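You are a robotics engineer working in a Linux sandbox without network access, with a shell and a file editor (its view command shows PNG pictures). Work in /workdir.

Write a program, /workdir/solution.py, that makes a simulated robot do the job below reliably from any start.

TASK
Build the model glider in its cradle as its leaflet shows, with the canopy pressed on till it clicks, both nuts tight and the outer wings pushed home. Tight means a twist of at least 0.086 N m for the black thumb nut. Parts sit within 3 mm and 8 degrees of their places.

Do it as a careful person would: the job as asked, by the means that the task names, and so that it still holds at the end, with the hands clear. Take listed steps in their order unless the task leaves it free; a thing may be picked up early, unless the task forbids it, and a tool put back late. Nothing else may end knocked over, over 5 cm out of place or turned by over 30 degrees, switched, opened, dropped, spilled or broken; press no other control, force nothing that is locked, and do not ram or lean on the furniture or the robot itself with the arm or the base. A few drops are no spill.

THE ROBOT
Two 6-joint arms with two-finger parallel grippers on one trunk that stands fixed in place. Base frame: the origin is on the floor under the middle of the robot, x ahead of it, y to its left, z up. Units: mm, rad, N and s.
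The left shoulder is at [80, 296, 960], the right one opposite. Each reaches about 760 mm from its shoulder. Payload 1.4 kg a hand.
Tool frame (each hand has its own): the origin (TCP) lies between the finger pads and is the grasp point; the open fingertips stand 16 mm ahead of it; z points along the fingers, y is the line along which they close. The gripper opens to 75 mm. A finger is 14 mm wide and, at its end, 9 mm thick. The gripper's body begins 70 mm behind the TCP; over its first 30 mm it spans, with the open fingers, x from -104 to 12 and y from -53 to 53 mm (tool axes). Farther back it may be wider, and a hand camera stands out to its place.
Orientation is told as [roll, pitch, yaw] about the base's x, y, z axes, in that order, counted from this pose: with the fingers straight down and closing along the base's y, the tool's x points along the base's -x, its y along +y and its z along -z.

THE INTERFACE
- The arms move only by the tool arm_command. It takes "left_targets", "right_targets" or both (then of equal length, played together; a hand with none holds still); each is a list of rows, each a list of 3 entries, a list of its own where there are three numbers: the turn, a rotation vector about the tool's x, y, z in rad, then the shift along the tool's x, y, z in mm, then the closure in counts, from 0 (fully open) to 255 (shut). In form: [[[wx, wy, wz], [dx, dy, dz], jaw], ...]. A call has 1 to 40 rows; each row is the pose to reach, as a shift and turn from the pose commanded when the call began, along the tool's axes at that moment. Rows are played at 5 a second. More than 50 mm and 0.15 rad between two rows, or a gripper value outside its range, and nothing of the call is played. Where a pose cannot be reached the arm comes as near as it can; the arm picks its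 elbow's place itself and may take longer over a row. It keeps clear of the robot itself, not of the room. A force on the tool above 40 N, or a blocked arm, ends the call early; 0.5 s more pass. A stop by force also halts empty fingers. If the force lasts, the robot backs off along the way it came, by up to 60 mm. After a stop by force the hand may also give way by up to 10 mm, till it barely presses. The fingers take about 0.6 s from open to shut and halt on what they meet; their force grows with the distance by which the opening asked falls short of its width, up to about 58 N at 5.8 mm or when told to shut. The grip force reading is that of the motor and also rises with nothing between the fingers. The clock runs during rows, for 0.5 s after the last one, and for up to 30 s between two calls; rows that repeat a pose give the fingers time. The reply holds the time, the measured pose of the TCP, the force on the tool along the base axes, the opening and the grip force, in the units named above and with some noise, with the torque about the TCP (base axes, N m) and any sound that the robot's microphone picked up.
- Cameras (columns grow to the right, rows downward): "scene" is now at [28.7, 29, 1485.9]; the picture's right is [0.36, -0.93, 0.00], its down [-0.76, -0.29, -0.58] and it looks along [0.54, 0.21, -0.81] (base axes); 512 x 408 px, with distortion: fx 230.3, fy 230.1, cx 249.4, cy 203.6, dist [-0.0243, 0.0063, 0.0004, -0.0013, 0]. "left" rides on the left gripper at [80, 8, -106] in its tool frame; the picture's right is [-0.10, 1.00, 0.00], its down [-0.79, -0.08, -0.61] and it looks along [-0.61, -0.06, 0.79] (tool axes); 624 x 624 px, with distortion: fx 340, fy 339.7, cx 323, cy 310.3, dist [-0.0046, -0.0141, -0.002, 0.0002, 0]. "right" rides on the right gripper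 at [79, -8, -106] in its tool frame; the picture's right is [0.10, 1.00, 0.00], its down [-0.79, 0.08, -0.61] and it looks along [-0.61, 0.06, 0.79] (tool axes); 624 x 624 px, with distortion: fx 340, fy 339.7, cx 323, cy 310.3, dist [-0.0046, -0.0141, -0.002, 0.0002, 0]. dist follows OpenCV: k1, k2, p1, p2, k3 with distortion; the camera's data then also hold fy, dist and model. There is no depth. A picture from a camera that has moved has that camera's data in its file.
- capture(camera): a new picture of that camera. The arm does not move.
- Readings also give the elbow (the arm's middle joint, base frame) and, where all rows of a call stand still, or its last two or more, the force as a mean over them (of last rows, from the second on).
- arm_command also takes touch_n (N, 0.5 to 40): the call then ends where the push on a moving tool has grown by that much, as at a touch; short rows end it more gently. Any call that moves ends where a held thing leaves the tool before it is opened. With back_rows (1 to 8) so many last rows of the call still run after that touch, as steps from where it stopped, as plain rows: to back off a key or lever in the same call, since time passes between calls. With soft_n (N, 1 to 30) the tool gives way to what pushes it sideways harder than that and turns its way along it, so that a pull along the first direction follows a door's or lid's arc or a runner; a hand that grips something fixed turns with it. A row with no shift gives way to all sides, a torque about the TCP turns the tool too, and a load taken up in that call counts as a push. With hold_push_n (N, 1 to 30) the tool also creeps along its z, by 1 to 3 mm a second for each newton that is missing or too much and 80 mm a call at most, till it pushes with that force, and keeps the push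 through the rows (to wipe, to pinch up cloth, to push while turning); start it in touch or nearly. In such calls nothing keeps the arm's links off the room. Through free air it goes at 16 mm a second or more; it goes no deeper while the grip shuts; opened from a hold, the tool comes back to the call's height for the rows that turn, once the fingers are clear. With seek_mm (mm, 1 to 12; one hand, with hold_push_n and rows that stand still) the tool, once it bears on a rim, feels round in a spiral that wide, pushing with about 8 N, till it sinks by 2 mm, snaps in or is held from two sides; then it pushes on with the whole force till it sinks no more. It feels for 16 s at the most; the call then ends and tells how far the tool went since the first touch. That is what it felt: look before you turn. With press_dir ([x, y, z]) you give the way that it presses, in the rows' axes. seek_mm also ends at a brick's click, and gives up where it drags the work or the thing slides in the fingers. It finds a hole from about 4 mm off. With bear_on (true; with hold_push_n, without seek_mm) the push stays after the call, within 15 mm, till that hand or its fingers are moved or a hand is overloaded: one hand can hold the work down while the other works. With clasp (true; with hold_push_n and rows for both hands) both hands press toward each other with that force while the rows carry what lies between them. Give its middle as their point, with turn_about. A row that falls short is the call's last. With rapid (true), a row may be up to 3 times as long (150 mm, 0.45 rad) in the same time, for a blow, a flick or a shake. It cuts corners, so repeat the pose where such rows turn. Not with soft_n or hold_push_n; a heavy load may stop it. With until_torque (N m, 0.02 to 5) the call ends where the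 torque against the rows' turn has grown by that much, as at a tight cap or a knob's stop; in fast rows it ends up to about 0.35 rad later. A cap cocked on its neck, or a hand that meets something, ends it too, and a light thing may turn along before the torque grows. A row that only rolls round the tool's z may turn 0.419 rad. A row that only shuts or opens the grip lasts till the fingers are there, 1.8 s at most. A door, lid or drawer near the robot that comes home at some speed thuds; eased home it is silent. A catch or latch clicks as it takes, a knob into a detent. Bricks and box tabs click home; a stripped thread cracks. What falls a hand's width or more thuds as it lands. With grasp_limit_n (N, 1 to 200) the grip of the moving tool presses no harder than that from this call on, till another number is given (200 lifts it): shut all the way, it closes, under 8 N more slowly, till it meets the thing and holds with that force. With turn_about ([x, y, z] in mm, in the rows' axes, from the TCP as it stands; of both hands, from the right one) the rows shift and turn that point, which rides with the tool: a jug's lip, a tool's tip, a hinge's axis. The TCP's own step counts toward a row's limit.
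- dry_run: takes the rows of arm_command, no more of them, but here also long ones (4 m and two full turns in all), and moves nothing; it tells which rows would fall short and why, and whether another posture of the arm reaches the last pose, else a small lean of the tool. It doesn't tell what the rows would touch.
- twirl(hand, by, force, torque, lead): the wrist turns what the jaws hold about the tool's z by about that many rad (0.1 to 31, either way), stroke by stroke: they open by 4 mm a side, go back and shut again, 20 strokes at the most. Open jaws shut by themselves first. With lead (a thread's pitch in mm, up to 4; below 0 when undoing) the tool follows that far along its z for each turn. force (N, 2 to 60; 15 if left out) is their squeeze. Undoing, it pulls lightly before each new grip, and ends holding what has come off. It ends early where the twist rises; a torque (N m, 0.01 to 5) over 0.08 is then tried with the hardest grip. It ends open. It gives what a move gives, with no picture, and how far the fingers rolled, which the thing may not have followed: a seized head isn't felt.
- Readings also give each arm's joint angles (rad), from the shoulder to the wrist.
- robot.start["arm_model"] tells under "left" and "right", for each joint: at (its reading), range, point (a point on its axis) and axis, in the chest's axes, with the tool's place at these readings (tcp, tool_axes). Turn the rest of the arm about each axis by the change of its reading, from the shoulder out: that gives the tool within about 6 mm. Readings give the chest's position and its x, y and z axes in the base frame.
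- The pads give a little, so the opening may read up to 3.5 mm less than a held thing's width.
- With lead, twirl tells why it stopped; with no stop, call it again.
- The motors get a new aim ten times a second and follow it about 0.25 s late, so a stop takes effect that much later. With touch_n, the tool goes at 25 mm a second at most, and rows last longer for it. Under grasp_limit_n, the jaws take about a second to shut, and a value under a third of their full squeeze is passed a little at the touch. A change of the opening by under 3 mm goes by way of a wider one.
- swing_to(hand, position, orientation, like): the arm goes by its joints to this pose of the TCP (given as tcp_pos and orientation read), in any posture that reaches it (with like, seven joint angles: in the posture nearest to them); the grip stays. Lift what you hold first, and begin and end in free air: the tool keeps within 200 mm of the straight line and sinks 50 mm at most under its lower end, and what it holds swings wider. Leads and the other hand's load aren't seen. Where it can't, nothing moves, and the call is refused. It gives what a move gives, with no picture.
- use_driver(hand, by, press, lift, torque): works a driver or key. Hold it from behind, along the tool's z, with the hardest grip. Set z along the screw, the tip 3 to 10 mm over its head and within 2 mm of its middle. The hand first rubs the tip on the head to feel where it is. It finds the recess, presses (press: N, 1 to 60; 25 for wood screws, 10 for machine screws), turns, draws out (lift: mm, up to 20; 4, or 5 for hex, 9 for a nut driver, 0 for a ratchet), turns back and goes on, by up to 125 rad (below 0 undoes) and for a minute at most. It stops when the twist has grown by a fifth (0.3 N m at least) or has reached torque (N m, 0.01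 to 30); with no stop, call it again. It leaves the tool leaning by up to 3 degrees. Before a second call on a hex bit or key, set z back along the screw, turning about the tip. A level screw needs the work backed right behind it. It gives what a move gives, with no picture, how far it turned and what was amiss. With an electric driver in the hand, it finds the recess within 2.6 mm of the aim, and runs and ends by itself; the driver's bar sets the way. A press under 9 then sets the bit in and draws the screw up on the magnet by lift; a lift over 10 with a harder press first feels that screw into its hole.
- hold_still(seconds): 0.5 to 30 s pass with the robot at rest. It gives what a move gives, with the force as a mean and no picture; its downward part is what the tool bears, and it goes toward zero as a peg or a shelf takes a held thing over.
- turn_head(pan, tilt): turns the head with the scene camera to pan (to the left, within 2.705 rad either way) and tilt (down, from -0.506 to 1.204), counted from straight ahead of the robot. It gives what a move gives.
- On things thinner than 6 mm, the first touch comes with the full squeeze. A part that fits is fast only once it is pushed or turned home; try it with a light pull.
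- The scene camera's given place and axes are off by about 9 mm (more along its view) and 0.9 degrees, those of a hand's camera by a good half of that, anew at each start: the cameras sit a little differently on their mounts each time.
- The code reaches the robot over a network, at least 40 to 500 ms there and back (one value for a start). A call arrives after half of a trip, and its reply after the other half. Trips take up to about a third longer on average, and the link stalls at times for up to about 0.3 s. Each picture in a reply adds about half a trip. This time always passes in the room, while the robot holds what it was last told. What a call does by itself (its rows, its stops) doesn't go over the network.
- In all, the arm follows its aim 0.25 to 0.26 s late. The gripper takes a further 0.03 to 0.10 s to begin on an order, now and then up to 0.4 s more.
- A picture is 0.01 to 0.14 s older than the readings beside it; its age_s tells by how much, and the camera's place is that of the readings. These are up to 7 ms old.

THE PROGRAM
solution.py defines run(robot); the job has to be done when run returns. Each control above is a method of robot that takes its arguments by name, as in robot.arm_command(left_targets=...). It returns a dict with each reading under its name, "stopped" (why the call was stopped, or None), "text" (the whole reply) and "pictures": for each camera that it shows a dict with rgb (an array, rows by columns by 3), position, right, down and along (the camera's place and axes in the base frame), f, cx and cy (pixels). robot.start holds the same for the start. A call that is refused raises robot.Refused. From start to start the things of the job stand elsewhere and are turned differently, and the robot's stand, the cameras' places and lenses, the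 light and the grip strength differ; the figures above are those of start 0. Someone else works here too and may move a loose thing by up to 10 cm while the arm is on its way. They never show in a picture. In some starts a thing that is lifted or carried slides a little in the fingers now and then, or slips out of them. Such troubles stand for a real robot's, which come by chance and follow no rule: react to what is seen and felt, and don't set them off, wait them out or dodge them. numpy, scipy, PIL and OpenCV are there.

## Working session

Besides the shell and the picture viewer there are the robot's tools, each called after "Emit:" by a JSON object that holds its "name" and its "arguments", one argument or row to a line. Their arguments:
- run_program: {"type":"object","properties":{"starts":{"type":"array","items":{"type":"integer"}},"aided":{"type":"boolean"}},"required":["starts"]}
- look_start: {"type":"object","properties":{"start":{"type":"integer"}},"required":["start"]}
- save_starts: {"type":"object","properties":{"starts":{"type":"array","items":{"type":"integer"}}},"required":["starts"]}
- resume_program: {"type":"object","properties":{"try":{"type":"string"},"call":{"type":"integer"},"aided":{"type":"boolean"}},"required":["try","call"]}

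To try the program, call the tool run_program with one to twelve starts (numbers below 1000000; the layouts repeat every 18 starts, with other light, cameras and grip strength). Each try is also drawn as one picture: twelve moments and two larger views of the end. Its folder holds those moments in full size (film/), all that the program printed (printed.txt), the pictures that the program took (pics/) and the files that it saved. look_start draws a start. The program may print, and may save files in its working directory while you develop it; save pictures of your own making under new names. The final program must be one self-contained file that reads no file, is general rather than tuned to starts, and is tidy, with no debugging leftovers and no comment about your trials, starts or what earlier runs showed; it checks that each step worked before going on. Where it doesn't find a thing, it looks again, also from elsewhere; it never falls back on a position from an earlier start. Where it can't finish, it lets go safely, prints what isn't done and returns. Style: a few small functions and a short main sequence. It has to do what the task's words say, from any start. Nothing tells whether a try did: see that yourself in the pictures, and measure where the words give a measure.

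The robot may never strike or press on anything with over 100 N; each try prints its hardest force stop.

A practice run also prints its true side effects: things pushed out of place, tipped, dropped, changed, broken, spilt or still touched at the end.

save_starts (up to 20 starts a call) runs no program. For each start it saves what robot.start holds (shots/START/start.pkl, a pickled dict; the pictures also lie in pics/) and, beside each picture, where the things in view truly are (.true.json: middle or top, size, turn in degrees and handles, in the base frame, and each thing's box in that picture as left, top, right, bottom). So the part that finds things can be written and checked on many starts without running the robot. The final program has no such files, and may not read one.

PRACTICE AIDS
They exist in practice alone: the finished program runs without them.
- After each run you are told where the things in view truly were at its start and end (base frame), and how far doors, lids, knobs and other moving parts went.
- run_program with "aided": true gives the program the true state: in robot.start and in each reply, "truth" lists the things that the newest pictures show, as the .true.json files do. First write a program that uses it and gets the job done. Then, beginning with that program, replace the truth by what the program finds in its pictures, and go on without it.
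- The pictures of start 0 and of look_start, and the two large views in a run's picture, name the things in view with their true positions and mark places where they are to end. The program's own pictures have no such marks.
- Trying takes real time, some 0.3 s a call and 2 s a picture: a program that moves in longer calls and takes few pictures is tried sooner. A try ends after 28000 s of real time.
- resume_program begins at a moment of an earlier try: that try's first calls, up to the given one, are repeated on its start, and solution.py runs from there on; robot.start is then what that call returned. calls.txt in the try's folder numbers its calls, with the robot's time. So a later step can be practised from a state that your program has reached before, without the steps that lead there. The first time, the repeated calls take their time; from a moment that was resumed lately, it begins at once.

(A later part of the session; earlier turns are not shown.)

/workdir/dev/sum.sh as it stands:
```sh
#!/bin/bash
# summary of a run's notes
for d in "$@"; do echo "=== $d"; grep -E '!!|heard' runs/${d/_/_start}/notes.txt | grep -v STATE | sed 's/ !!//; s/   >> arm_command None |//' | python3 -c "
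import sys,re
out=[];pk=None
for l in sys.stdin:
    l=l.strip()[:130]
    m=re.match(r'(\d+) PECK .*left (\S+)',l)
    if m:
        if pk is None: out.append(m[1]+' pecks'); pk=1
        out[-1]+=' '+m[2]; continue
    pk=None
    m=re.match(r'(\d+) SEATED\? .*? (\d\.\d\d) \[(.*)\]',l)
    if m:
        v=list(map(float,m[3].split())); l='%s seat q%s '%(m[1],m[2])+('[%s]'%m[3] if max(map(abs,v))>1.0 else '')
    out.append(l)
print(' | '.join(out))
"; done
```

Emit:
{"name": "run_program", "arguments": {
  "starts": [72,74,75,76,78,80,81,83,85,87,88,89],
  "aided": true
}}

```text
start 72: the program ran to its end; ended at 347 s after 132 calls; force stops 0; side effects: none; picture: runs/025_start72/film.png
truly, at the start (base frame, mm): white fuselage middle [506.0, -175.0, 783.0], turned -95.0 degrees; brass nose weight middle [495.0, 285.0, 752.0], turned -49.0 degrees; yellow flight battery middle [510.0, 197.0, 752.0], turned 170.0 degrees; white wing centre middle [520.0, -14.0, 763.0], turned -93.0 degrees; orange tailplane middle [607.0, -18.0, 761.0], turned -93.0 degrees; grey motor pod middle [452.0, 191.0, 769.0], turned 91.0 degrees; blue fin middle [640.0, 196.0, 782.0], turned -75.0 degrees; red outer wing middle [388.0, -23.0, 763.0], turned -91.0 degrees; green outer wing middle [377.0, 286.0, 763.0], turned -92.0 degrees; blue canopy middle [401.0, 446.0, 751.0], turned 16.0 degrees; black thumb nut middle [469.0, 450.0, 745.0], turned 14.0 degrees; black thumb nut middle [508.0, 415.0, 745.0], turned -89.0 degrees; green wing's holder middle [377.0, 274.0, 749.0], turned -92.0 degrees; red wing's holder middle [388.0, -11.0, 749.0], turned -91.0 degrees; fuselage holder middle [512.0, -175.0, 756.0], turned -95.0 degrees; fin holder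 middle [621.0, 232.0, 750.0], turned -75.0 degrees
truly, at the end (base frame, mm): white fuselage middle [506.0, -175.0, 783.0], turned -95.0 degrees; brass nose weight middle [495.0, 285.0, 752.0], turned -49.0 degrees; yellow flight battery middle [510.0, 197.0, 752.0], turned 170.0 degrees; white wing centre middle [520.0, -14.0, 763.0], turned -93.0 degrees; orange tailplane middle [607.0, -18.0, 761.0], turned -93.0 degrees; grey motor pod middle [476.0, 348.0, 769.0], turned -2.0 degrees; blue fin middle [621.0, 274.0, 782.0], turned -76.0 degrees; red outer wing middle [388.0, -23.0, 763.0], turned -91.0 degrees; green outer wing middle [377.0, 286.0, 763.0], turned -92.0 degrees; blue canopy middle [401.0, 446.0, 751.0], turned 16.0 degrees; black thumb nut middle [469.0, 450.0, 745.0], turned 14.0 degrees; black thumb nut middle [508.0, 415.0, 745.0], turned -89.0 degrees; wing jig middle [439.0, 730.0, 763.0], turned -90.0 degrees; green wing's holder middle [377.0, 274.0, 749.0], turned -92.0 degrees
Stopped, as neither arm can turn the tailplane. Not done: fuselage, battery, weight, canopy, tailplane, wing centre, wing nut, tail nut, fin, pod, green wing, red wing
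132 END t=568 cpu=86

start 74: the program ran to its end; ended at 1338 s after 541 calls; force stops 0; side effects: none; picture: runs/025_start74/film.png
truly, at the start (base frame, mm): white fuselage middle [477.0, -384.0, 783.0], turned -86.0 degrees; brass nose weight middle [514.0, 49.0, 752.0], turned -68.0 degrees; yellow flight battery middle [487.0, 6.0, 752.0], turned 106.0 degrees; white wing centre middle [484.0, -225.0, 763.0], turned -87.0 degrees; orange tailplane middle [571.0, -220.0, 761.0], turned -87.0 degrees; grey motor pod middle [635.0, 181.0, 769.0], turned -80.0 degrees; blue fin middle [607.0, -6.0, 782.0], turned -87.0 degrees; red outer wing middle [366.0, -213.0, 763.0], turned -92.0 degrees; green outer wing middle [382.0, 115.0, 763.0], turned -83.0 degrees; blue canopy middle [501.0, 163.0, 751.0], turned -80.0 degrees; black thumb nut middle [507.0, 241.0, 745.0], turned 150.0 degrees; black thumb nut middle [574.0, 133.0, 745.0], turned -84.0 degrees; red wing's holder middle [367.0, -201.0, 749.0], turned -92.0 degrees; wing jig middle [439.0, 530.0, 763.0], turned -90.0 degrees; fuselage holder middle [484.0, -384.0, 756.0], turned -86.0 degrees; tailplane holder middle [529.0, -222.0, 749.0], turned -87.0 degrees
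truly, at the end (base frame, mm): white fuselage middle [519.0, -70.0, 798.0], turned -90.0 degrees; white wing centre middle [484.0, -225.0, 763.0], turned -87.0 degrees; orange tailplane middle [642.0, -75.0, 809.0], turned -137.0 degrees; grey motor pod middle [635.0, 181.0, 769.0], turned -80.0 degrees; blue fin middle [605.0, 75.0, 782.0], turned -88.0 degrees; red outer wing middle [366.0, -213.0, 763.0], turned -92.0 degrees; green outer wing middle [382.0, 115.0, 763.0], turned -83.0 degrees; blue canopy middle [410.0, -70.0, 811.0], turned -90.0 degrees; black thumb nut middle [507.0, 241.0, 745.0], turned 150.0 degrees; black thumb nut middle [574.0, 133.0, 745.0], turned -84.0 degrees; wing jig middle [439.0, 530.0, 763.0], turned -90.0 degrees; fuselage holder middle [484.0, -384.0, 756.0], turned -86.0 degrees; brass joiner tube middle [577.0, 530.0, 762.0], turned -90.0 degrees; red wing's holder middle [367.0, -201.0, 749.0], turned -92.0 degrees
Stopped, as the tailplane could not be found. Not done: tailplane, wing centre, wing nut, tail nut, fin, pod, green wing, red wing
541 END t=1290 cpu=171

start 75: the program ran to its end; ended at 820 s after 368 calls; force stops 0; side effects: none; picture: runs/025_start75/film.png
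truly, at the start (base frame, mm): white fuselage middle [564.0, -285.0, 783.0], turned -85.0 degrees; brass nose weight middle [570.0, 287.0, 752.0], turned -75.0 degrees; yellow flight battery middle [556.0, 383.0, 752.0], turned 107.0 degrees; white wing centre middle [519.0, -110.0, 763.0], turned -117.0 degrees; orange tailplane middle [597.0, -149.0, 761.0], turned -117.0 degrees; grey motor pod middle [463.0, 328.0, 769.0], turned -110.0 degrees; blue fin middle [578.0, 112.0, 782.0], turned -60.0 degrees; red outer wing middle [396.0, -117.0, 763.0], turned -105.0 degrees; green outer wing middle [385.0, 185.0, 763.0], turned -113.0 degrees; blue canopy middle [384.0, 375.0, 751.0], turned 171.0 degrees; black thumb nut middle [670.0, 345.0, 745.0], turned -67.0 degrees; black thumb nut middle [618.0, 270.0, 745.0], turned -47.0 degrees; red wing's holder middle [399.0, -105.0, 749.0], turned -105.0 degrees; wing jig middle [439.0, 630.0, 763.0], turned -90.0 degrees; tailplane holder middle [559.0, -130.0, 749.0], turned -117.0 degrees; fuselage holder middle [571.0, -284.0, 756.0], turned -85.0 degrees
truly, at the end (base frame, mm): white fuselage middle [519.0, 30.0, 798.0], turned -90.0 degrees; white wing centre middle [519.0, -110.0, 763.0], turned -117.0 degrees; orange tailplane middle [641.0, 25.0, 809.0], turned -141.0 degrees; grey motor pod middle [463.0, 328.0, 769.0], turned -110.0 degrees; blue fin middle [538.0, 185.0, 782.0], turned -61.0 degrees; red outer wing middle [396.0, -117.0, 763.0], turned -105.0 degrees; green outer wing middle [385.0, 185.0, 763.0], turned -113.0 degrees; blue canopy middle [410.0, 30.0, 811.0], turned -90.0 degrees; black thumb nut middle [670.0, 345.0, 745.0], turned -67.0 degrees; black thumb nut middle [618.0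, 270.0, 745.0], turned -47.0 degrees; wing jig middle [439.0, 630.0, 763.0], turned -90.0 degrees
Stopped, as the tailplane could not be found. Not done: tailplane, wing centre, wing nut, tail nut, fin, pod, green wing, red wing
368 END t=976 cpu=103

start 76: the program ran to its end; ended at 1976 s after 948 calls; force stops 0; side effects: none; picture: runs/025_start76/film.png
truly, at the start (base frame, mm): white fuselage middle [439.0, -266.0, 783.0], turned -92.0 degrees; brass nose weight middle [564.0, 231.0, 752.0], turned -52.0 degrees; yellow flight battery middle [383.0, 397.0, 752.0], turned 66.0 degrees; white wing centre middle [451.0, -117.0, 763.0], turned -99.0 degrees; orange tailplane middle [537.0, -130.0, 761.0], turned -99.0 degrees; grey motor pod middle [440.0, 160.0, 769.0], turned 23.0 degrees; blue fin middle [577.0, 93.0, 782.0], turned -82.0 degrees; red outer wing middle [345.0, -84.0, 763.0], turned -97.0 degrees; green outer wing middle [326.0, 223.0, 763.0], turned -101.0 degrees; blue canopy middle [568.0, 313.0, 751.0], turned 32.0 degrees; black thumb nut middle [346.0, 344.0, 745.0], turned 130.0 degrees; black thumb nut middle [472.0, -16.0, 745.0], turned 15.0 degrees; red wing's holder middle [346.0, -72.0, 749.0], turned -97.0 degrees; green wing's holder middle [324.0, 212.0, 749.0], turned -101.0 degrees; tailplane holder middle [495.0, -123.0, 749.0], turned -99.0 degrees; fuselage holder middle [446.0, -266.0, 756.0], turned -92.0 degrees
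truly, at the end (base frame, mm): white fuselage middle [468.0, 31.0, 797.0], turned -90.0 degrees; white wing centre middle [439.0, 31.0, 821.0], turned -92.0 degrees; orange tailplane middle [593.0, 31.0, 805.0], turned -91.0 degrees; grey motor pod middle [488.0, 30.0, 831.0], turned -90.0 degrees; blue fin middle [637.0, 31.0, 824.0], turned -90.0 degrees; red outer wing middle [435.0, -98.0, 829.0], turned -92.0 degrees; green outer wing middle [442.0, 161.0, 829.0], turned -91.0 degrees; blue canopy middle [359.0, 31.0, 811.0], turned -90.0 degrees; black thumb nut middle [586.0, 31.0, 813.0], turned 24.0 degrees; black thumb nut middle [430.0, 31.0, 831.0], turned -141.0 degrees; wing jig middle [389.0, 630.0, 763.0], turned -90.0 degrees; brass joiner tube middle [527.0, 630.0, 762.0], turned -90.0 degrees; green wing's holder middle [324.0, 212.0, 749.0], turned -101.0 degrees; spruce spar middle [550.0, 630.0, 761.0], turned -90.0 degrees
948 END t=1999 cpu=163

start 78: the program ran to its end; ended at 1851 s after 930 calls; force stops 0; side effects: glider fin is still touched; picture: runs/025_start78/film.png
truly, at the start (base frame, mm): white fuselage middle [582.0, -177.0, 783.0], turned -91.0 degrees; brass nose weight middle [281.0, 402.0, 752.0], turned -111.0 degrees; yellow flight battery middle [413.0, 336.0, 752.0], turned 61.0 degrees; white wing centre middle [472.0, -1.0, 763.0], turned -111.0 degrees; orange tailplane middle [553.0, -33.0, 761.0], turned -111.0 degrees; grey motor pod middle [397.0, 186.0, 769.0], turned 86.0 degrees; blue fin middle [502.0, 211.0, 782.0], turned -102.0 degrees; red outer wing middle [314.0, -14.0, 763.0], turned -90.0 degrees; green outer wing middle [306.0, 240.0, 763.0], turned -84.0 degrees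; blue canopy middle [600.0, 487.0, 751.0], turned 67.0 degrees; black thumb nut middle [359.0, 454.0, 745.0], turned 9.0 degrees; black thumb nut middle [473.0, 400.0, 745.0], turned -61.0 degrees; green wing's holder middle [307.0, 228.0, 749.0], turned -84.0 degrees; red wing's holder middle [314.0, -2.0, 749.0], turned -90.0 degrees; fin holder middle [501.0, 252.0, 750.0], turned -102.0 degrees; tailplane holder middle [514.0, -17.0, 749.0], turned -111.0 degrees
truly, at the end (base frame, mm): white fuselage middle [469.0, 130.0, 797.0], turned -90.0 degrees; white wing centre middle [440.0, 130.0, 821.0], turned -92.0 degrees; orange tailplane middle [594.0, 130.0, 805.0], turned -92.0 degrees; grey motor pod middle [406.0, 250.0, 769.0], turned -44.0 degrees; blue fin middle [642.0, 124.0, 861.0], turned -92.0 degrees; red outer wing middle [314.0, -14.0, 763.0], turned -90.0 degrees; green outer wing middle [306.0, 240.0, 763.0], turned -84.0 degrees; blue canopy middle [360.0, 130.0, 811.0], turned -91.0 degrees; black thumb nut middle [587.0, 130.0, 813.0], turned -5.0 degrees; black thumb nut middle [431.0, 130.0, 831.0], turned -101.0 degrees; glider leaflet middle [731.0, 179.0, 873.0], turned -91.0 degrees; fin holder middle [527.0, 243.0, 750.0], turned -86.0 degrees; tailplane holder middle [514.0, -18.0, 749.0], turned -112.0 degrees; fuselage holder middle [589.0, -177.0, 756.0], turned -91.0 degrees; green wing's holder middle [307.0, 228.0, 749.0], turned -84.0 degrees; red wing's holder middle [314.0, -2.0, 749.0], turned -90.0 degrees
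Stopped, as the left arm cannot reach that far. Not done: fin, pod, green wing, red wing
930 END t=1862 cpu=163

start 80: the program ran to its end; ended at 838 s after 318 calls; force stops 0; side effects: none; picture: runs/025_start80/film.png
truly, at the start (base frame, mm): white fuselage middle [602.0, -283.0, 783.0], turned -88.0 degrees; brass nose weight middle [516.0, 85.0, 752.0], turned -114.0 degrees; yellow flight battery middle [338.0, 64.0, 752.0], turned 100.0 degrees; white wing centre middle [480.0, -95.0, 763.0], turned -76.0 degrees; orange tailplane middle [564.0, -74.0, 761.0], turned -76.0 degrees; grey motor pod middle [639.0, 360.0, 769.0], turned -106.0 degrees; blue fin middle [495.0, 177.0, 782.0], turned -86.0 degrees; red outer wing middle [377.0, -146.0, 763.0], turned -92.0 degrees; green outer wing middle [367.0, 182.0, 763.0], turned -79.0 degrees; blue canopy middle [421.0, 355.0, 751.0], turned -53.0 degrees; black thumb nut middle [566.0, 371.0, 745.0], turned -112.0 degrees; black thumb nut middle [563.0, 138.0, 745.0], turned -69.0 degrees; green wing's holder middle [370.0, 170.0, 749.0], turned -79.0 degrees; red wing's holder middle [377.0, -134.0, 749.0], turned -92.0 degrees; fin holder middle [484.0, 216.0, 750.0], turned -86.0 degrees; tailplane holder middle [524.0, -84.0, 749.0], turned -76.0 degrees
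truly, at the end (base frame, mm): white fuselage middle [519.0, 30.0, 798.0], turned -90.0 degrees; white wing centre middle [480.0, -95.0, 763.0], turned -76.0 degrees; orange tailplane middle [643.0, 28.0, 810.0], turned -105.0 degrees; grey motor pod middle [639.0, 360.0, 769.0], turned -106.0 degrees; blue fin middle [495.0, 177.0, 782.0], turned -86.0 degrees; red outer wing middle [377.0, -146.0, 763.0], turned -92.0 degrees; green outer wing middle [367.0, 182.0, 763.0], turned -79.0 degrees; blue canopy middle [410.0, 30.0, 811.0], turned -90.0 degrees; black thumb nut middle [563.0, 138.0, 745.0], turned -69.0 degrees; wing jig middle [439.0, 630.0, 763.0], turned -90.0 degrees
Stopped, as neither arm can bring the tailplane to its seat. Not done: tailplane, wing centre, wing nut, tail nut, fin, pod, green wing, red wing
318 END t=966 cpu=94

start 81: the program ran to its end; ended at 1751 s after 851 calls; force stops 0; side effects: none; picture: runs/025_start81/film.png
truly, at the start (base frame, mm): white fuselage middle [433.0, -316.0, 783.0], turned -90.0 degrees; brass nose weight middle [403.0, 164.0, 752.0], turned 33.0 degrees; yellow flight battery middle [501.0, 342.0, 752.0], turned 93.0 degrees; white wing centre middle [468.0, -125.0, 763.0], turned -123.0 degrees; orange tailplane middle [541.0, -173.0, 761.0], turned -123.0 degrees; grey motor pod middle [471.0, 113.0, 769.0], turned -136.0 degrees; blue fin middle [571.0, 53.0, 782.0], turned -96.0 degrees; red outer wing middle [329.0, -185.0, 763.0], turned -104.0 degrees; green outer wing middle [330.0, 137.0, 763.0], turned -90.0 degrees; blue canopy middle [381.0, 315.0, 751.0], turned 13.0 degrees; black thumb nut middle [399.0, 224.0, 745.0], turned 129.0 degrees; black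 thumb nut middle [439.0, 210.0, 745.0], turned -55.0 degrees; red wing's holder middle [332.0, -173.0, 749.0], turned -104.0 degrees; wing jig middle [389.0, 580.0, 763.0], turned -90.0 degrees; tailplane holder middle [506.0, -150.0, 749.0], turned -123.0 degrees; fuselage holder middle [440.0, -316.0, 756.0], turned -90.0 degrees
truly, at the end (base frame, mm): white fuselage middle [469.0, -20.0, 797.0], turned -90.0 degrees; white wing centre middle [441.0, -20.0, 821.0], turned -90.0 degrees; orange tailplane middle [593.0, -20.0, 805.0], turned -93.0 degrees; grey motor pod middle [489.0, -20.0, 831.0], turned -90.0 degrees; blue fin middle [638.0, -20.0, 824.0], turned -90.0 degrees; red outer wing middle [441.0, -150.0, 829.0], turned -90.0 degrees; green outer wing middle [441.0, 109.0, 829.0], turned -90.0 degrees; blue canopy middle [360.0, -20.0, 811.0], turned -90.0 degrees; black thumb nut middle [587.0, -20.0, 813.0], turned 125.0 degrees; black thumb nut middle [431.0, -20.0, 831.0], turned -115.0 degrees; wing jig middle [389.0, 580.0, 763.0], turned -90.0 degrees; fuselage holder middle [440.0, -316.0, 756.0], turned -90.0 degrees; brass joiner tube middle [527.0, 580.0, 762.0], turned -90.0 degrees; spruce spar middle [550.0, 580.0, 761.0], turned -90.0 degrees; spruce spar middle [573.0, 580.0, 761.0], turned -90.0 degrees; fifth rib middle [309.0, 877.0, 762.0], turned 0.0 degrees
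851 END t=1859 cpu=150

start 83: the program ran to its end; ended at 765 s after 365 calls; force stops 0; side effects: none; picture: runs/025_start83/film.png
truly, at the start (base frame, mm): white fuselage middle [454.0, -323.0, 783.0], turned -88.0 degrees; brass nose weight middle [265.0, 282.0, 752.0], turned 110.0 degrees; yellow flight battery middle [394.0, 262.0, 752.0], turned -137.0 degrees; white wing centre middle [453.0, -125.0, 763.0], turned -115.0 degrees; orange tailplane middle [532.0, -162.0, 761.0], turned -115.0 degrees; grey motor pod middle [426.0, 87.0, 769.0], turned -52.0 degrees; blue fin middle [584.0, 59.0, 782.0], turned -80.0 degrees; red outer wing middle [309.0, -164.0, 763.0], turned -91.0 degrees; green outer wing middle [332.0, 130.0, 763.0], turned -88.0 degrees; blue canopy middle [465.0, 193.0, 751.0], turned -107.0 degrees; black thumb nut middle [449.0, 276.0, 745.0], turned -68.0 degrees; black thumb nut middle [499.0, 256.0, 745.0], turned -125.0 degrees; red wing's holder middle [309.0, -152.0, 749.0], turned -91.0 degrees; green wing's holder middle [332.0, 118.0, 749.0], turned -88.0 degrees; tailplane holder middle [494.0, -144.0, 749.0], turned -115.0 degrees; fuselage holder middle [461.0, -322.0, 756.0], turned -88.0 degrees
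truly, at the end (base frame, mm): white fuselage middle [469.0, -20.0, 798.0], turned -90.0 degrees; white wing centre middle [453.0, -125.0, 763.0], turned -115.0 degrees; orange tailplane middle [593.0, -24.0, 809.0], turned -125.0 degrees; grey motor pod middle [426.0, 87.0, 769.0], turned -52.0 degrees; blue fin middle [569.0, 136.0, 782.0], turned -80.0 degrees; red outer wing middle [309.0, -164.0, 763.0], turned -91.0 degrees; green outer wing middle [332.0, 130.0, 763.0], turned -88.0 degrees; blue canopy middle [360.0, -20.0, 811.0], turned -90.0 degrees; black thumb nut middle [449.0, 276.0, 745.0], turned -68.0 degrees; black thumb nut middle [499.0, 256.0, 745.0], turned -125.0 degrees; wing jig middle [389.0, 580.0, 763.0], turned -90.0 degrees; brass joiner tube middle [527.0, 580.0, 762.0], turned -90.0 degrees; spruce spar middle [550.0, 580.0, 761.0], turned -90.0 degrees; fuselage holder middle [461.0, -322.0, 756.0], turned -88.0 degrees; spruce spar middle [573.0, 580.0, 761.0], turned -90.0 degrees; stick holder middle [575.0, 580.0, 751.0], turned -90.0 degrees
Stopped, as the tailplane could not be found. Not done: tailplane, wing centre, wing nut, tail nut, fin, pod, green wing, red wing
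365 END t=972 cpu=105

start 85: the program ran to its end; ended at 261 s after 82 calls; force stops 0; side effects: none; picture: runs/025_start85/film.png
truly, at the start (base frame, mm): white fuselage middle [421.0, -330.0, 783.0], turned -91.0 degrees; brass nose weight middle [527.0, 124.0, 752.0], turned -156.0 degrees; yellow flight battery middle [394.0, 190.0, 752.0], turned 180.0 degrees; white wing centre middle [481.0, -203.0, 763.0], turned -59.0 degrees; orange tailplane middle [556.0, -159.0, 761.0], turned -59.0 degrees; grey motor pod middle [442.0, 31.0, 769.0], turned -84.0 degrees; blue fin middle [601.0, 52.0, 782.0], turned -86.0 degrees; red outer wing middle [326.0, -142.0, 763.0], turned -119.0 degrees; green outer wing middle [320.0, 160.0, 763.0], turned -94.0 degrees; blue canopy middle [301.0, 312.0, 751.0], turned -171.0 degrees; black thumb nut middle [522.0, 286.0, 745.0], turned -92.0 degrees; black thumb nut middle [606.0, 216.0, 745.0], turned -121.0 degrees; red wing's holder middle [332.0, -132.0, 749.0], turned -119.0 degrees; wing jig middle [389.0, 580.0, 763.0], turned -90.0 degrees; tailplane holder middle [520.0, -180.0, 749.0], turned -59.0 degrees; fuselage holder middle [428.0, -330.0, 756.0], turned -91.0 degrees
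truly, at the end (base frame, mm): white fuselage middle [421.0, -330.0, 783.0], turned -91.0 degrees; brass nose weight middle [527.0, 124.0, 752.0], turned -156.0 degrees; yellow flight battery middle [394.0, 190.0, 752.0], turned 180.0 degrees; white wing centre middle [481.0, -203.0, 763.0], turned -59.0 degrees; orange tailplane middle [556.0, -159.0, 761.0], turned -59.0 degrees; grey motor pod middle [442.0, 31.0, 769.0], turned -84.0 degrees; blue fin middle [601.0, 52.0, 782.0], turned -86.0 degrees; red outer wing middle [326.0, -142.0, 763.0], turned -119.0 degrees; green outer wing middle [320.0, 160.0, 763.0], turned -94.0 degrees; blue canopy middle [301.0, 312.0, 751.0], turned -171.0 degrees; black thumb nut middle [522.0, 286.0, 745.0], turned -92.0 degrees; black thumb nut middle [606.0, 216.0, 745.0], turned -121.0 degrees; wing jig middle [389.0, 580.0, 763.0], turned -90.0 degrees; fuselage holder middle [428.0, -330.0, 756.0], turned -91.0 degrees; brass joiner tube middle [527.0, 580.0, 762.0], turned -90.0 degrees; spruce spar middle [550.0, 580.0, 761.0], turned -90.0 degrees
Stopped, as the pod could not be found. Not done: fuselage, battery, weight, canopy, tailplane, wing centre, wing nut, tail nut, fin, pod, green wing, red wing
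82 END t=450 cpu=69

start 87: the program ran to its end; ended at 225 s after 78 calls; force stops 0; side effects: none; picture: runs/025_start87/film.png
truly, at the start (base frame, mm): white fuselage middle [488.0, -317.0, 783.0], turned -96.0 degrees; brass nose weight middle [357.0, 287.0, 752.0], turned 175.0 degrees; yellow flight battery middle [229.0, 343.0, 752.0], turned 153.0 degrees; white wing centre middle [424.0, -180.0, 763.0], turned -87.0 degrees; orange tailplane middle [511.0, -175.0, 761.0], turned -87.0 degrees; grey motor pod middle [389.0, 119.0, 769.0], turned 17.0 degrees; blue fin middle [499.0, 78.0, 782.0], turned -90.0 degrees; red outer wing middle [301.0, -167.0, 763.0], turned -76.0 degrees; green outer wing middle [287.0, 113.0, 763.0], turned -101.0 degrees; blue canopy middle [465.0, 264.0, 751.0], turned 118.0 degrees; black thumb nut middle [381.0, 235.0, 745.0], turned 129.0 degrees; black thumb nut middle [558.0, 64.0, 745.0], turned 149.0 degrees; red wing's holder middle [298.0, -155.0, 749.0], turned -76.0 degrees; tailplane holder middle [469.0, -178.0, 749.0], turned -87.0 degrees; green wing's holder middle [285.0, 101.0, 749.0], turned -101.0 degrees; fuselage holder middle [494.0, -318.0, 756.0], turned -96.0 degrees
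truly, at the end (base frame, mm): white fuselage middle [488.0, -317.0, 783.0], turned -96.0 degrees; brass nose weight middle [357.0, 287.0, 752.0], turned 175.0 degrees; yellow flight battery middle [229.0, 343.0, 752.0], turned 153.0 degrees; white wing centre middle [424.0, -180.0, 763.0], turned -87.0 degrees; orange tailplane middle [511.0, -175.0, 761.0], turned -87.0 degrees; grey motor pod middle [389.0, 119.0, 769.0], turned 17.0 degrees; blue fin middle [499.0, 78.0, 782.0], turned -90.0 degrees; red outer wing middle [301.0, -167.0, 763.0], turned -76.0 degrees; green outer wing middle [287.0, 113.0, 763.0], turned -101.0 degrees; blue canopy middle [465.0, 264.0, 751.0], turned 118.0 degrees; black thumb nut middle [381.0, 235.0, 745.0], turned 129.0 degrees; black thumb nut middle [558.0, 64.0, 745.0], turned 149.0 degrees; wing jig middle [339.0, 580.0, 763.0], turned -90.0 degrees; brass joiner tube middle [477.0, 580.0, 762.0], turned -90.0 degrees; spruce spar middle [500.0, 580.0, 761.0], turned -90.0 degrees; spruce spar middle [523.0, 580.0, 761.0], turned -90.0 degrees
Stopped, as the battery could not be found. Not done: fuselage, battery, weight, canopy, tailplane, wing centre, wing nut, tail nut, fin, pod, green wing, red wing
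78 END t=475 cpu=72

start 88: the program ran to its end; ended at 1763 s after 828 calls; force stops 0; side effects: glider fin is still touched; picture: runs/025_start88/film.png
truly, at the start (base frame, mm): white fuselage middle [512.0, -334.0, 783.0], turned -84.0 degrees; brass nose weight middle [377.0, 37.0, 752.0], turned 100.0 degrees; yellow flight battery middle [427.0, 347.0, 752.0], turned 86.0 degrees; white wing centre middle [403.0, -159.0, 763.0], turned -125.0 degrees; orange tailplane middle [475.0, -209.0, 761.0], turned -125.0 degrees; grey motor pod middle [470.0, 102.0, 769.0], turned -38.0 degrees; blue fin middle [516.0, 39.0, 782.0], turned -88.0 degrees; red outer wing middle [257.0, -145.0, 763.0], turned -90.0 degrees; green outer wing middle [283.0, 198.0, 763.0], turned -91.0 degrees; blue canopy middle [388.0, 134.0, 751.0], turned -2.0 degrees; black thumb nut middle [451.0, 170.0, 745.0], turned -115.0 degrees; black thumb nut middle [558.0, 113.0, 745.0], turned 89.0 degrees; tailplane holder middle [440.0, -185.0, 749.0], turned -125.0 degrees; red wing's holder middle [257.0, -133.0, 749.0], turned -90.0 degrees; wing jig middle [339.0, 580.0, 763.0], turned -90.0 degrees; fuselage holder middle [519.0, -333.0, 756.0], turned -84.0 degrees
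truly, at the end (base frame, mm): white fuselage middle [419.0, -20.0, 797.0], turned -90.0 degrees; white wing centre middle [391.0, -20.0, 821.0], turned -89.0 degrees; orange tailplane middle [543.0, -19.0, 805.0], turned -92.0 degrees; grey motor pod middle [466.0, 78.0, 758.0], turned 5.0 degrees; blue fin middle [583.0, -19.0, 851.0], turned -90.0 degrees; red outer wing middle [257.0, -145.0, 763.0], turned -90.0 degrees; green outer wing middle [283.0, 198.0, 763.0], turned -91.0 degrees; blue canopy middle [310.0, -20.0, 811.0], turned -90.0 degrees; black thumb nut middle [380.0, -20.0, 831.0], turned -141.0 degrees; black thumb nut middle [536.0, -20.0, 813.0], turned 14.0 degrees; glider leaflet middle [686.0, 41.0, 873.0], turned -91.0 degrees; fin holder middle [504.0, 78.0, 750.0], turned -90.0 degrees; tailplane holder middle [440.0, -185.0, 749.0], turned -125.0 degrees; wing jig middle [339.0, 580.0, 763.0], turned -90.0 degrees; fuselage holder middle [519.0, -333.0, 756.0], turned -84.0 degrees; red wing's holder middle [257.0, -133.0, 749.0], turned -90.0 degrees
Stopped, as the right arm cannot reach that far. Not done: fin, pod, green wing, red wing
828 END t=1748 cpu=167

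start 89: the program ran to its end; ended at 796 s after 350 calls; force stops 0; side effects: none; picture: runs/025_start89/film.png
truly, at the start (base frame, mm): white fuselage middle [499.0, -374.0, 783.0], turned -91.0 degrees; brass nose weight middle [359.0, 180.0, 752.0], turned 57.0 degrees; yellow flight battery middle [565.0, 170.0, 752.0], turned 151.0 degrees; white wing centre middle [481.0, -203.0, 763.0], turned -79.0 degrees; orange tailplane middle [566.0, -187.0, 761.0], turned -79.0 degrees; grey motor pod middle [581.0, 255.0, 769.0], turned -165.0 degrees; blue fin middle [574.0, 32.0, 782.0], turned -87.0 degrees; red outer wing middle [382.0, -239.0, 763.0], turned -91.0 degrees; green outer wing middle [370.0, 70.0, 763.0], turned -90.0 degrees; blue canopy middle [459.0, 165.0, 751.0], turned -28.0 degrees; black thumb nut middle [496.0, 259.0, 745.0], turned 156.0 degrees; black thumb nut middle [491.0, 65.0, 745.0], turned -117.0 degrees; red wing's holder middle [382.0, -227.0, 749.0], turned -91.0 degrees; wing jig middle [439.0, 530.0, 763.0], turned -90.0 degrees; tailplane holder middle [525.0, -195.0, 749.0], turned -79.0 degrees; green wing's holder middle [370.0, 58.0, 749.0], turned -90.0 degrees
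truly, at the end (base frame, mm): white fuselage middle [519.0, -70.0, 798.0], turned -90.0 degrees; white wing centre middle [481.0, -203.0, 763.0], turned -79.0 degrees; orange tailplane middle [639.0, -77.0, 808.0], turned -166.0 degrees; grey motor pod middle [581.0, 255.0, 769.0], turned -165.0 degrees; blue fin middle [579.0, -34.0, 760.0], turned 51.0 degrees; red outer wing middle [382.0, -239.0, 763.0], turned -91.0 degrees; green outer wing middle [370.0, 70.0, 763.0], turned -90.0 degrees; blue canopy middle [410.0, -69.0, 811.0], turned -90.0 degrees; black thumb nut middle [397.0, 269.0, 745.0], turned 149.0 degrees; black thumb nut middle [491.0, 65.0, 745.0], turned -117.0 degrees; wing jig middle [439.0, 530.0, 763.0], turned -90.0 degrees; fuselage holder middle [505.0, -374.0, 756.0], turned -91.0 degrees; red wing's holder middle [382.0, -227.0, 749.0], turned -91.0 degrees; brass joiner tube middle [577.0, 530.0, 762.0], turned -90.0 degrees
Stopped, as the tailplane could not be found. Not done: tailplane, wing centre, wing nut, tail nut, fin, pod, green wing, red wing
350 END t=1006 cpu=109
```

```bash
cd /workdir; for s in 72 74 75 80 83 89; do dev/sum.sh 025_$s | sed 's/PLAN /\n/g' | grep -E -A9 "^tailplane|===|SURVEY" | grep -v -E "^(fuselage|battery|weight|canopy)" | cut -c1-900; done
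```

```text
=== 025_72
66 SURVEY fusela 0.87 batter 1.07 weight 1.05 fin 1.06 pod 0.99 | 66 STOPOVER pod left 1.1 [504.5 376.5 740.0 0.0 0.0 1.6] | 94 STOPOVER fin left 1.4 [639.5 304.7 758.8 0.0 -0.0 0.3] | 112 pecks 20.1 16.6 15.0 10.7 6.7 2.7 0.9 | 130 STOPOVER tailplane None 0.0 [5.7 8.2 0.0 -0.0 -0.0 1.0] | 130 TROUBLE tailplane neither arm can turn the tailplane | 130 STOPOVER tailplane None 0.0 [5.7 8.2 0.0 -0.0 -0.0 1.0] | 130 TROUBLE tailplane neither arm can turn the tailplane | 130 STOPOVER tailplane None 0.0 [5.7 8.2 0.0 -0.0 -0.0 1.0] | 130 TROUBLE tailplane neither arm can turn the tailplane | 130 STOPOVER tailplane None 0.0 [5.7 8.2 0.0 -0.0 -0.0 1.0] | 130 TROUBLE tailplane neither arm can turn the tailplane | 130 STOPOVER tailplane None 0.0 [5.7 8.2 0.0 -0.0 -0.0 1.0] | 130 TROUBLE tailplane neither arm can turn the tailplane | 130 STOPOVER tailplane None 0.0 [5.7 8.2 0.0 -0.0 -0.0 1.0] | 130 
=== 025_74
76 SURVEY fusela 0.95 batter 1.05 weight 1.05 fin 1.05 pod 0.75 red wi 1.03 | 76 STOPOVER fin left 1.6 [592.0 75.2 758.8 -0.0 -0.0 0.1] | 98 pecks 19.8 16.7 10.0 4.9 0.1 | 112 
tailplane right 4.4 [-0 -7 13 31 -31 86] askew -0.85 | 286 pecks 14.8 11.0 7.0 4.0 1.1 0.9 0.9 | 303 TWIST
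right 4.1 [-16 -3 21 10 -59 18] 0.15 | 305 TWIST [-0 -5 4 14 -4 -47] | 323 seat q0.00  | 325 seat q0.00  | 327 seat q0.00  | 329 seat q0.00  | 329 TROUBLE tailplane the tailplane is not at its seat | 377 SURVEY tailpl 0.78 | 377 
tailplane right 4.9 [-0 -15 16 35 -35 84] askew -0.60 | 383 TROUBLE tailplane the tailplane is not where it was | 431 SURVEY tailpl 0.74 | 431 
tailplane right 5.1 [-0 -15 16 35 -35 84] askew -0.60 | 437 TROUBLE tailplane the tailplane is not where it was | 485 SURVEY tailpl 0.76 | 485 
tailplane right 4.9 [-0 -15 16 35 -35 84] askew -0.60 | 491 TROUBLE tailplane the tailplane is not where it was | 539 SURVEY tailpl 0.72 | 539 TROUBLE tailplane the tailplane could not be found | 539 STOPPED the tailplane could not be found | 541 END t=1290 cpu=171
=== 025_75
49 SURVEY batter 1.05 weight 0.99 fin 1.05 | 49 STOPOVER fin left 1.3 [528.6 177.3 758.7 -0.0 -0.0 0.5] | 69 pecks 17.2 14.9 13.1 10.9 8.4 6.0 2.4 | 87 STOPOVER tailplane None 0.0 [-9.3 3.7 0.0 -0.0 -0.0 -0.4] | 87 WRENCH right -3.4 [-3 -4 19 12 -23 56] [-9.27 3.75 0.00 0.00 0.00 -0.38] | 100 WRENCHED [-0.71 2.17 -0.70 -0.00 0.00 0.00] | 100 
tailplane right 4.9 [-0 -8 12 39 -39 83] askew -1.10 | 279 pecks 14.6 11.1 4.4 1.6 1.3 1.4 | 294 TWIST
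left 4.5 [-16 0 22 0 -50 0] -0.33 | 297 TWIST [-3 -6 4 13 -3 -62] | 311 seat q0.00  | 313 seat q0.00  | 315 seat q0.00  | 317 seat q0.00  | 317 TROUBLE tailplane the tailplane is not at its seat | 366 SURVEY tailpl 0.72 | 366 TROUBLE tailplane the tailplane could not be found | 366 STOPPED the tailplane could not be found | 368 END t=976 cpu=103
=== 025_80
52 SURVEY batter 0.98 weight 1.01 canopy 1.09 pod 0.99 | 52 STOPOVER tailplane None 0.0 [-9.3 3.7 0.0 0.0 -0.0 -0.4] | 52 WRENCH right -3.5 [-3 -5 18 15 -27 55] [-9.27 3.75 0.00 0.00 0.00 -0.38] | 67 WRENCHED [-1.29 1.32 0.30 0.00 -0.00 0.02] | 67 
tailplane right 4.9 [-0 -9 15 43 -43 82] askew -0.60 | 258 pecks 15.4 12.1 8.3 3.7 1.2 -2.3 -2.1 -2.5 | 277 TWIST
left 3.5 [-15 1 22 -4 -50 -9] -0.18 | 280 TWIST [0 -4 5 11 -6 -32] | 291 TWIST [0 -3 3 13 -2 -18] | 291 TWIST
left 4.3 [-15 5 22 -14 -53 -27] 0.15 | 293 TWIST [1 -4 5 11 -8 -23] | 310 seat q0.00  | 312 seat q0.00  | 314 seat q0.00  | 316 seat q0.00  | 316 TROUBLE tailplane the tailplane is not at its seat | 316 TROUBLE tailplane neither arm can bring the tailplane to its seat | 316 TROUBLE tailplane neither arm can bring the tailplane to its seat | 316 TROUBLE tailplane neither arm can bring the tailplane to its seat | 316 TROUBLE tailplane neither arm can bring the tailplane to its seat | 316 TROUBLE tailplane neither arm can bring the tailplane to its seat | 316 TROUBLE tailplane neither arm can bring the tailplane to its seat | 316 TROUBLE tailplane neither arm can bring the tailplane to its seat | 316 TROUBLE tailplane neither arm can bring the tailplane to its seat | 316 TROUBLE tailplane neither arm can bring the tailplane to its seat | 316 STOPPED neither arm can bring the tailplane to it
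=== 025_83
52 SURVEY batter 1.09 weight 0.96 fin 1.01 | 52 STOPOVER fin left 1.2 [569.6 119.1 759.3 -0.0 -0.0 0.2] | 74 pecks 18.8 15.6 12.0 10.1 7.8 4.7 2.4 | 92 
tailplane right 4.2 [-0 -7 13 31 -31 86] askew -0.85 | 268 pecks 10.9 9.0 7.6 6.2 3.9 1.4 1.5 1.5 | 287 TWIST
left 3.5 [-15 -1 22 4 -50 9] 0.15 | 290 TWIST [-2 -5 5 13 -5 -47] | 308 seat q0.00  | 310 seat q0.00  | 312 seat q0.00  | 314 seat q0.00  | 314 TROUBLE tailplane the tailplane is not at its seat | 363 SURVEY tailpl 0.72 | 363 TROUBLE tailplane the tailplane could not be found | 363 STOPPED the tailplane could not be found | 365 END t=972 cpu=105
=== 025_89
57 SURVEY fusela 1.09 batter 1.02 weight 0.96 tailpl 1.02 fin 1.07 pod 1.05 red wi 1.00 | 57 STOPOVER tail nut left 2.0 [376.8 247.7 740.0 0.0 0.0 -1.0] | 78 
tailplane right 5.1 [-0 -6 14 27 -27 86] askew -1.10 | 256 pecks 15.0 11.8 8.1 3.6 1.0 0.3 0.6 | 273 TWIST
right 4.0 [-14 -6 22 19 -52 37] 0.15 | 275 TWIST [-4 -5 5 14 -3 -62] | 294 seat q0.00  | 296 seat q0.00  | 298 seat q0.00  | 300 seat q0.00  | 300 TROUBLE tailplane the tailplane is not at its seat | 348 SURVEY tailpl 0.72 | 348 TROUBLE tailplane the tailplane could not be found | 348 STOPPED the tailplane could not be found | 350 END t=1006 cpu=109
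```

```bash
cd /workdir; for s in 76 81 78; do dev/sum.sh 025_$s | sed 's/PLAN /\n/g' | grep -E -A1 "^tailplane" | cut -c1-400; done; sed -n '/^287 TWISTPLAN/,/^308/p' runs/025_start83/notes.txt | cut -c1-190; cat dev/tr.py; python3 dev/tr.py 025_83 280 310 tailplane
```

```text
tailplane right 4.3 [-0 -8 12 39 -39 83] askew -0.35 | 311 pecks 12.3 9.8 8.4 9.4 8.5 7.1 7.4 6.8 8.1 7.8 7.5 6.8 6.7 6.6 14.0 10.9 8.1 5.1 2.0 1.1 1.4 | 364 TWIST
left 3.4 [-13 1 24 -3 -35 -10] 0.15 | 367 TWIST [0 -2 6 10 -8 -19] | 381 TWIST [1 -0 -0 1 -0 3] | 382 seat q0.86 [1.1 -0.3 0.2 0.5 -0.0 3.0] | 382 
tailplane right 4.1 [-0 -8 13 35 -35 84] askew -0.35 | 262 pecks 12.8 7.5 8.4 4.9 4.6 4.3 1.3 0.8 0.6 | 283 TWIST
left 3.8 [-14 1 24 -3 -40 -10] 0.15 | 286 TWIST [0 -2 6 10 -8 -19] | 300 TWIST [0 0 -0 -0 -0 -0] | 301 seat q0.82  | 301 
tailplane right 4.9 [-0 -9 15 43 -43 82] askew -0.60 | 379 pecks 16.3 8.2 8.0 7.9 2.2 0.9 1.3 1.1 | 398 TWIST
left 3.1 [-14 0 24 0 -40 0] 0.15 | 401 TWIST [-0 -4 5 11 -7 -32] | 416 TWIST [1 -0 -0 1 -0 3] | 417 seat q0.75 [0.6 -0.1 -0.3 0.8 -0.3 1.8] | 417 
287 TWISTPLAN left 3.5 [-15 -1 22 4 -50 9] 0.15 !!
290 FIT cradle q0.45 at [417.3 -31.9 740.3] [0.3 0.4 -0.6] moved [1.5 -0.2 -0.3] [0.3 0.4 -0.1]
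290 FIT cradle q0.47 at [417.1 -29.7 740.6] [0.2 0.5 -1.2] moved [-0.1 1.4 0.3] [-0.2 0.1 -0.6]
290 FIT fuselage q0.32 at [422.1 -31.9 770.0] [0.5 0.3 -0.6] moved [-0.0 0.1 0.0] [0.2 -0.1 -0.0]
290 FIT tailplane q0.89 at [602.8 -38.7 805.1] [13.3 -4.3 -47.6] moved [0.3 0.4 -1.6] [9.7 -9.6 1.4]
290 TWIST [-2 -5 5 13 -5 -47] !!
292 poise l z833.1 err [0.6 0.6 0.0] rot [-0.2 -0.1 -0.4] lag [-1.7 0.0 -5.9] F [1 0 -0] T [0.06 0.01 0.00] dj [-4 8 2 0 10 5] w29.6
293 twist -0.82 l z824.1 err [-3.0 2.2 0.3] rot [0.4 0.8 -0.0] lag [-6.5 3.9 -16.2] F [1 -1 2] T [0.01 0.06 -0.03] dj [-1 16 12 12 3 -0] w29.6
294 twist -0.80 l z823.8 err [-2.9 2.5 0.1] rot [0.4 0.7 0.1] lag [-6.5 3.5 -15.8] F [-0 0 3] T [-0.03 0.06 -0.03] dj [-1 16 10 15 0 -0] w29.6
295 twist -0.60 l z824.4 err [-2.6 2.4 0.6] rot [0.7 0.5 0.1] lag [-6.5 4.1 -16.2] F [-1 0 4] T [-0.01 0.05 -0.03] dj [1 16 14 11 -5 2] w29.6
296 twist -0.40 l z824.6 err [-3.2 2.8 0.8] rot [0.8 0.7 -0.0] lag [-5.8 3.5 -15.9] F [1 0 2] T [0.05 0.02 -0.02] dj [0 17 14 5 -5 2] w29.6
297 twist -0.14 l z825.1 err [-1.8 2.6 3.9] rot [1.2 0.4 -0.6] lag [-6.4 3.0 -17.2] F [0 -1 4] T [0.02 0.17 -0.27] dj [-0 17 18 4 -8 18] w30.1
298 twist -0.07 l z825.8 err [-2.8 8.7 4.5] rot [3.1 1.4 -1.5] lag [-5.2 -4.2 -16.7] F [-1 2 3] T [-0.03 -0.13 -0.67] dj [-6 21 19 -22 -9 49] w30.1
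299 twist 0.00 l z824.8 err [-3.4 3.0 3.5] rot [0.8 1.2 -0.7] lag [-4.2 1.0 -15.5] F [0 0 4] T [0.04 0.61 -0.05] dj [-3 20 16 -11 1 13] w29.9
300 twist 0.07 l z824.4 err [-3.2 3.0 3.1] rot [0.9 0.5 0.0] lag [-4.0 0.8 -14.9] F [1 -2 4] T [0.02 0.05 -0.02] dj [1 17 13 -5 -17 2] w29.9
301 twist 0.14 l z824.6 err [-2.8 2.1 3.4] rot [0.8 0.4 0.0] lag [-4.0 1.1 -14.9] F [1 -1 2] T [-0.01 -0.01 -0.04] dj [1 15 16 -6 -19 1] w30.0
302 twist 0.15 l z823.9 err [-3.5 1.3 0.2] rot [0.6 0.5 -0.3] lag [-3.1 1.8 -11.8] F [-0 0 3] T [0.00 -0.02 0.02] dj [2 17 -1 12 -14 5] w30.0
304 lift l z829.1 err [-1.8 1.3 -4.3] rot [0.5 0.5 0.0] lag [1.8 -1.3 6.6] F [-1 1 -0] T [-0.03 -0.02 -0.02] dj [1 -9 -4 -2 -2 -3] w30.0
305 lift l z856.2 err [0.7 -0.4 0.8] rot [0.1 0.0 0.1] lag [0.1 0.1 5.3] F [-1 0 -0] T [-0.03 0.01 0.04] dj [1 -16 12 -7 -4 -4] w30.0
307 FIT cradle q0.41 at [418.1 -32.3 740.9] [-0.1 -0.1 -0.4] moved [2.1 -0.1 1.0] [-0.1 -0.1 0.1]
307 FIT cradle q0.40 at [418.1 -32.7 740.9] [-0.1 -0.1 -0.3] moved [0.0 -0.2 -0.0] [-0.0 0.0 0.1]
307 FIT fuselage q0.32 at [422.8 -32.2 770.6] [-0.1 -0.1 -0.4] moved [0.1 0.1 -0.1] [-0.0 -0.0 -0.0]
307 FIT tailplane q0.11 at [604.3 -32.8 798.5] [5.0 1.3 4.3] moved [-0.4 0.4 -3.9] [5.0 1.3 4.7]
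308 FIT cradle q0.41 at [418.0 -32.3 740.9] [-0.0 -0.0 -0.4] moved [2.0 -0.2 1.0] [-0.0 -0.0 0.2]
"""tr.py RUN_START FROM TO name [step]: true centre/yaw/tilt of all things with that name, call by call (only changes)"""
import sys,pickle
D=pickle.load(open('/workdir/runs/'+sys.argv[1].replace('_','_start')+'/log.pkl','rb'));a,b=map(int,sys.argv[2:4]);last=None;out=[]
for e in D['log']:
    if a<=e['n']<=b:
        c=[t for t in e['rep'].get('truth') or [] if sys.argv[4] in t['name'] and ('holder' in sys.argv[4] or 'holder' not in t['name'])]
        s=' '.join('(%d,%d,%d y%d t%d)'%(*t['centre'],t['yaw'],t['tilt']) for t in c)
        if s and s!=last: out.append('%d%s'%(e['n'],s));last=s
print(' '.join(out))
280(592,-26,812 y-139 t0) 281(592,-25,812 y-138 t1) 284(591,-25,809 y-138 t14) 293(591,-25,810 y-134 t14) 295(592,-24,810 y-127 t12) 296(592,-24,809 y-123 t11) 297(593,-24,810 y-120 t11) 298(593,-24,810 y-120 t12) 299(593,-25,809 y-123 t12) 300(593,-25,809 y-123 t15) 301(593,-24,809 y-123 t14) 302(593,-25,809 y-124 t16) 303(593,-25,810 y-124 t16) 304(593,-24,809 y-125 t13)
```

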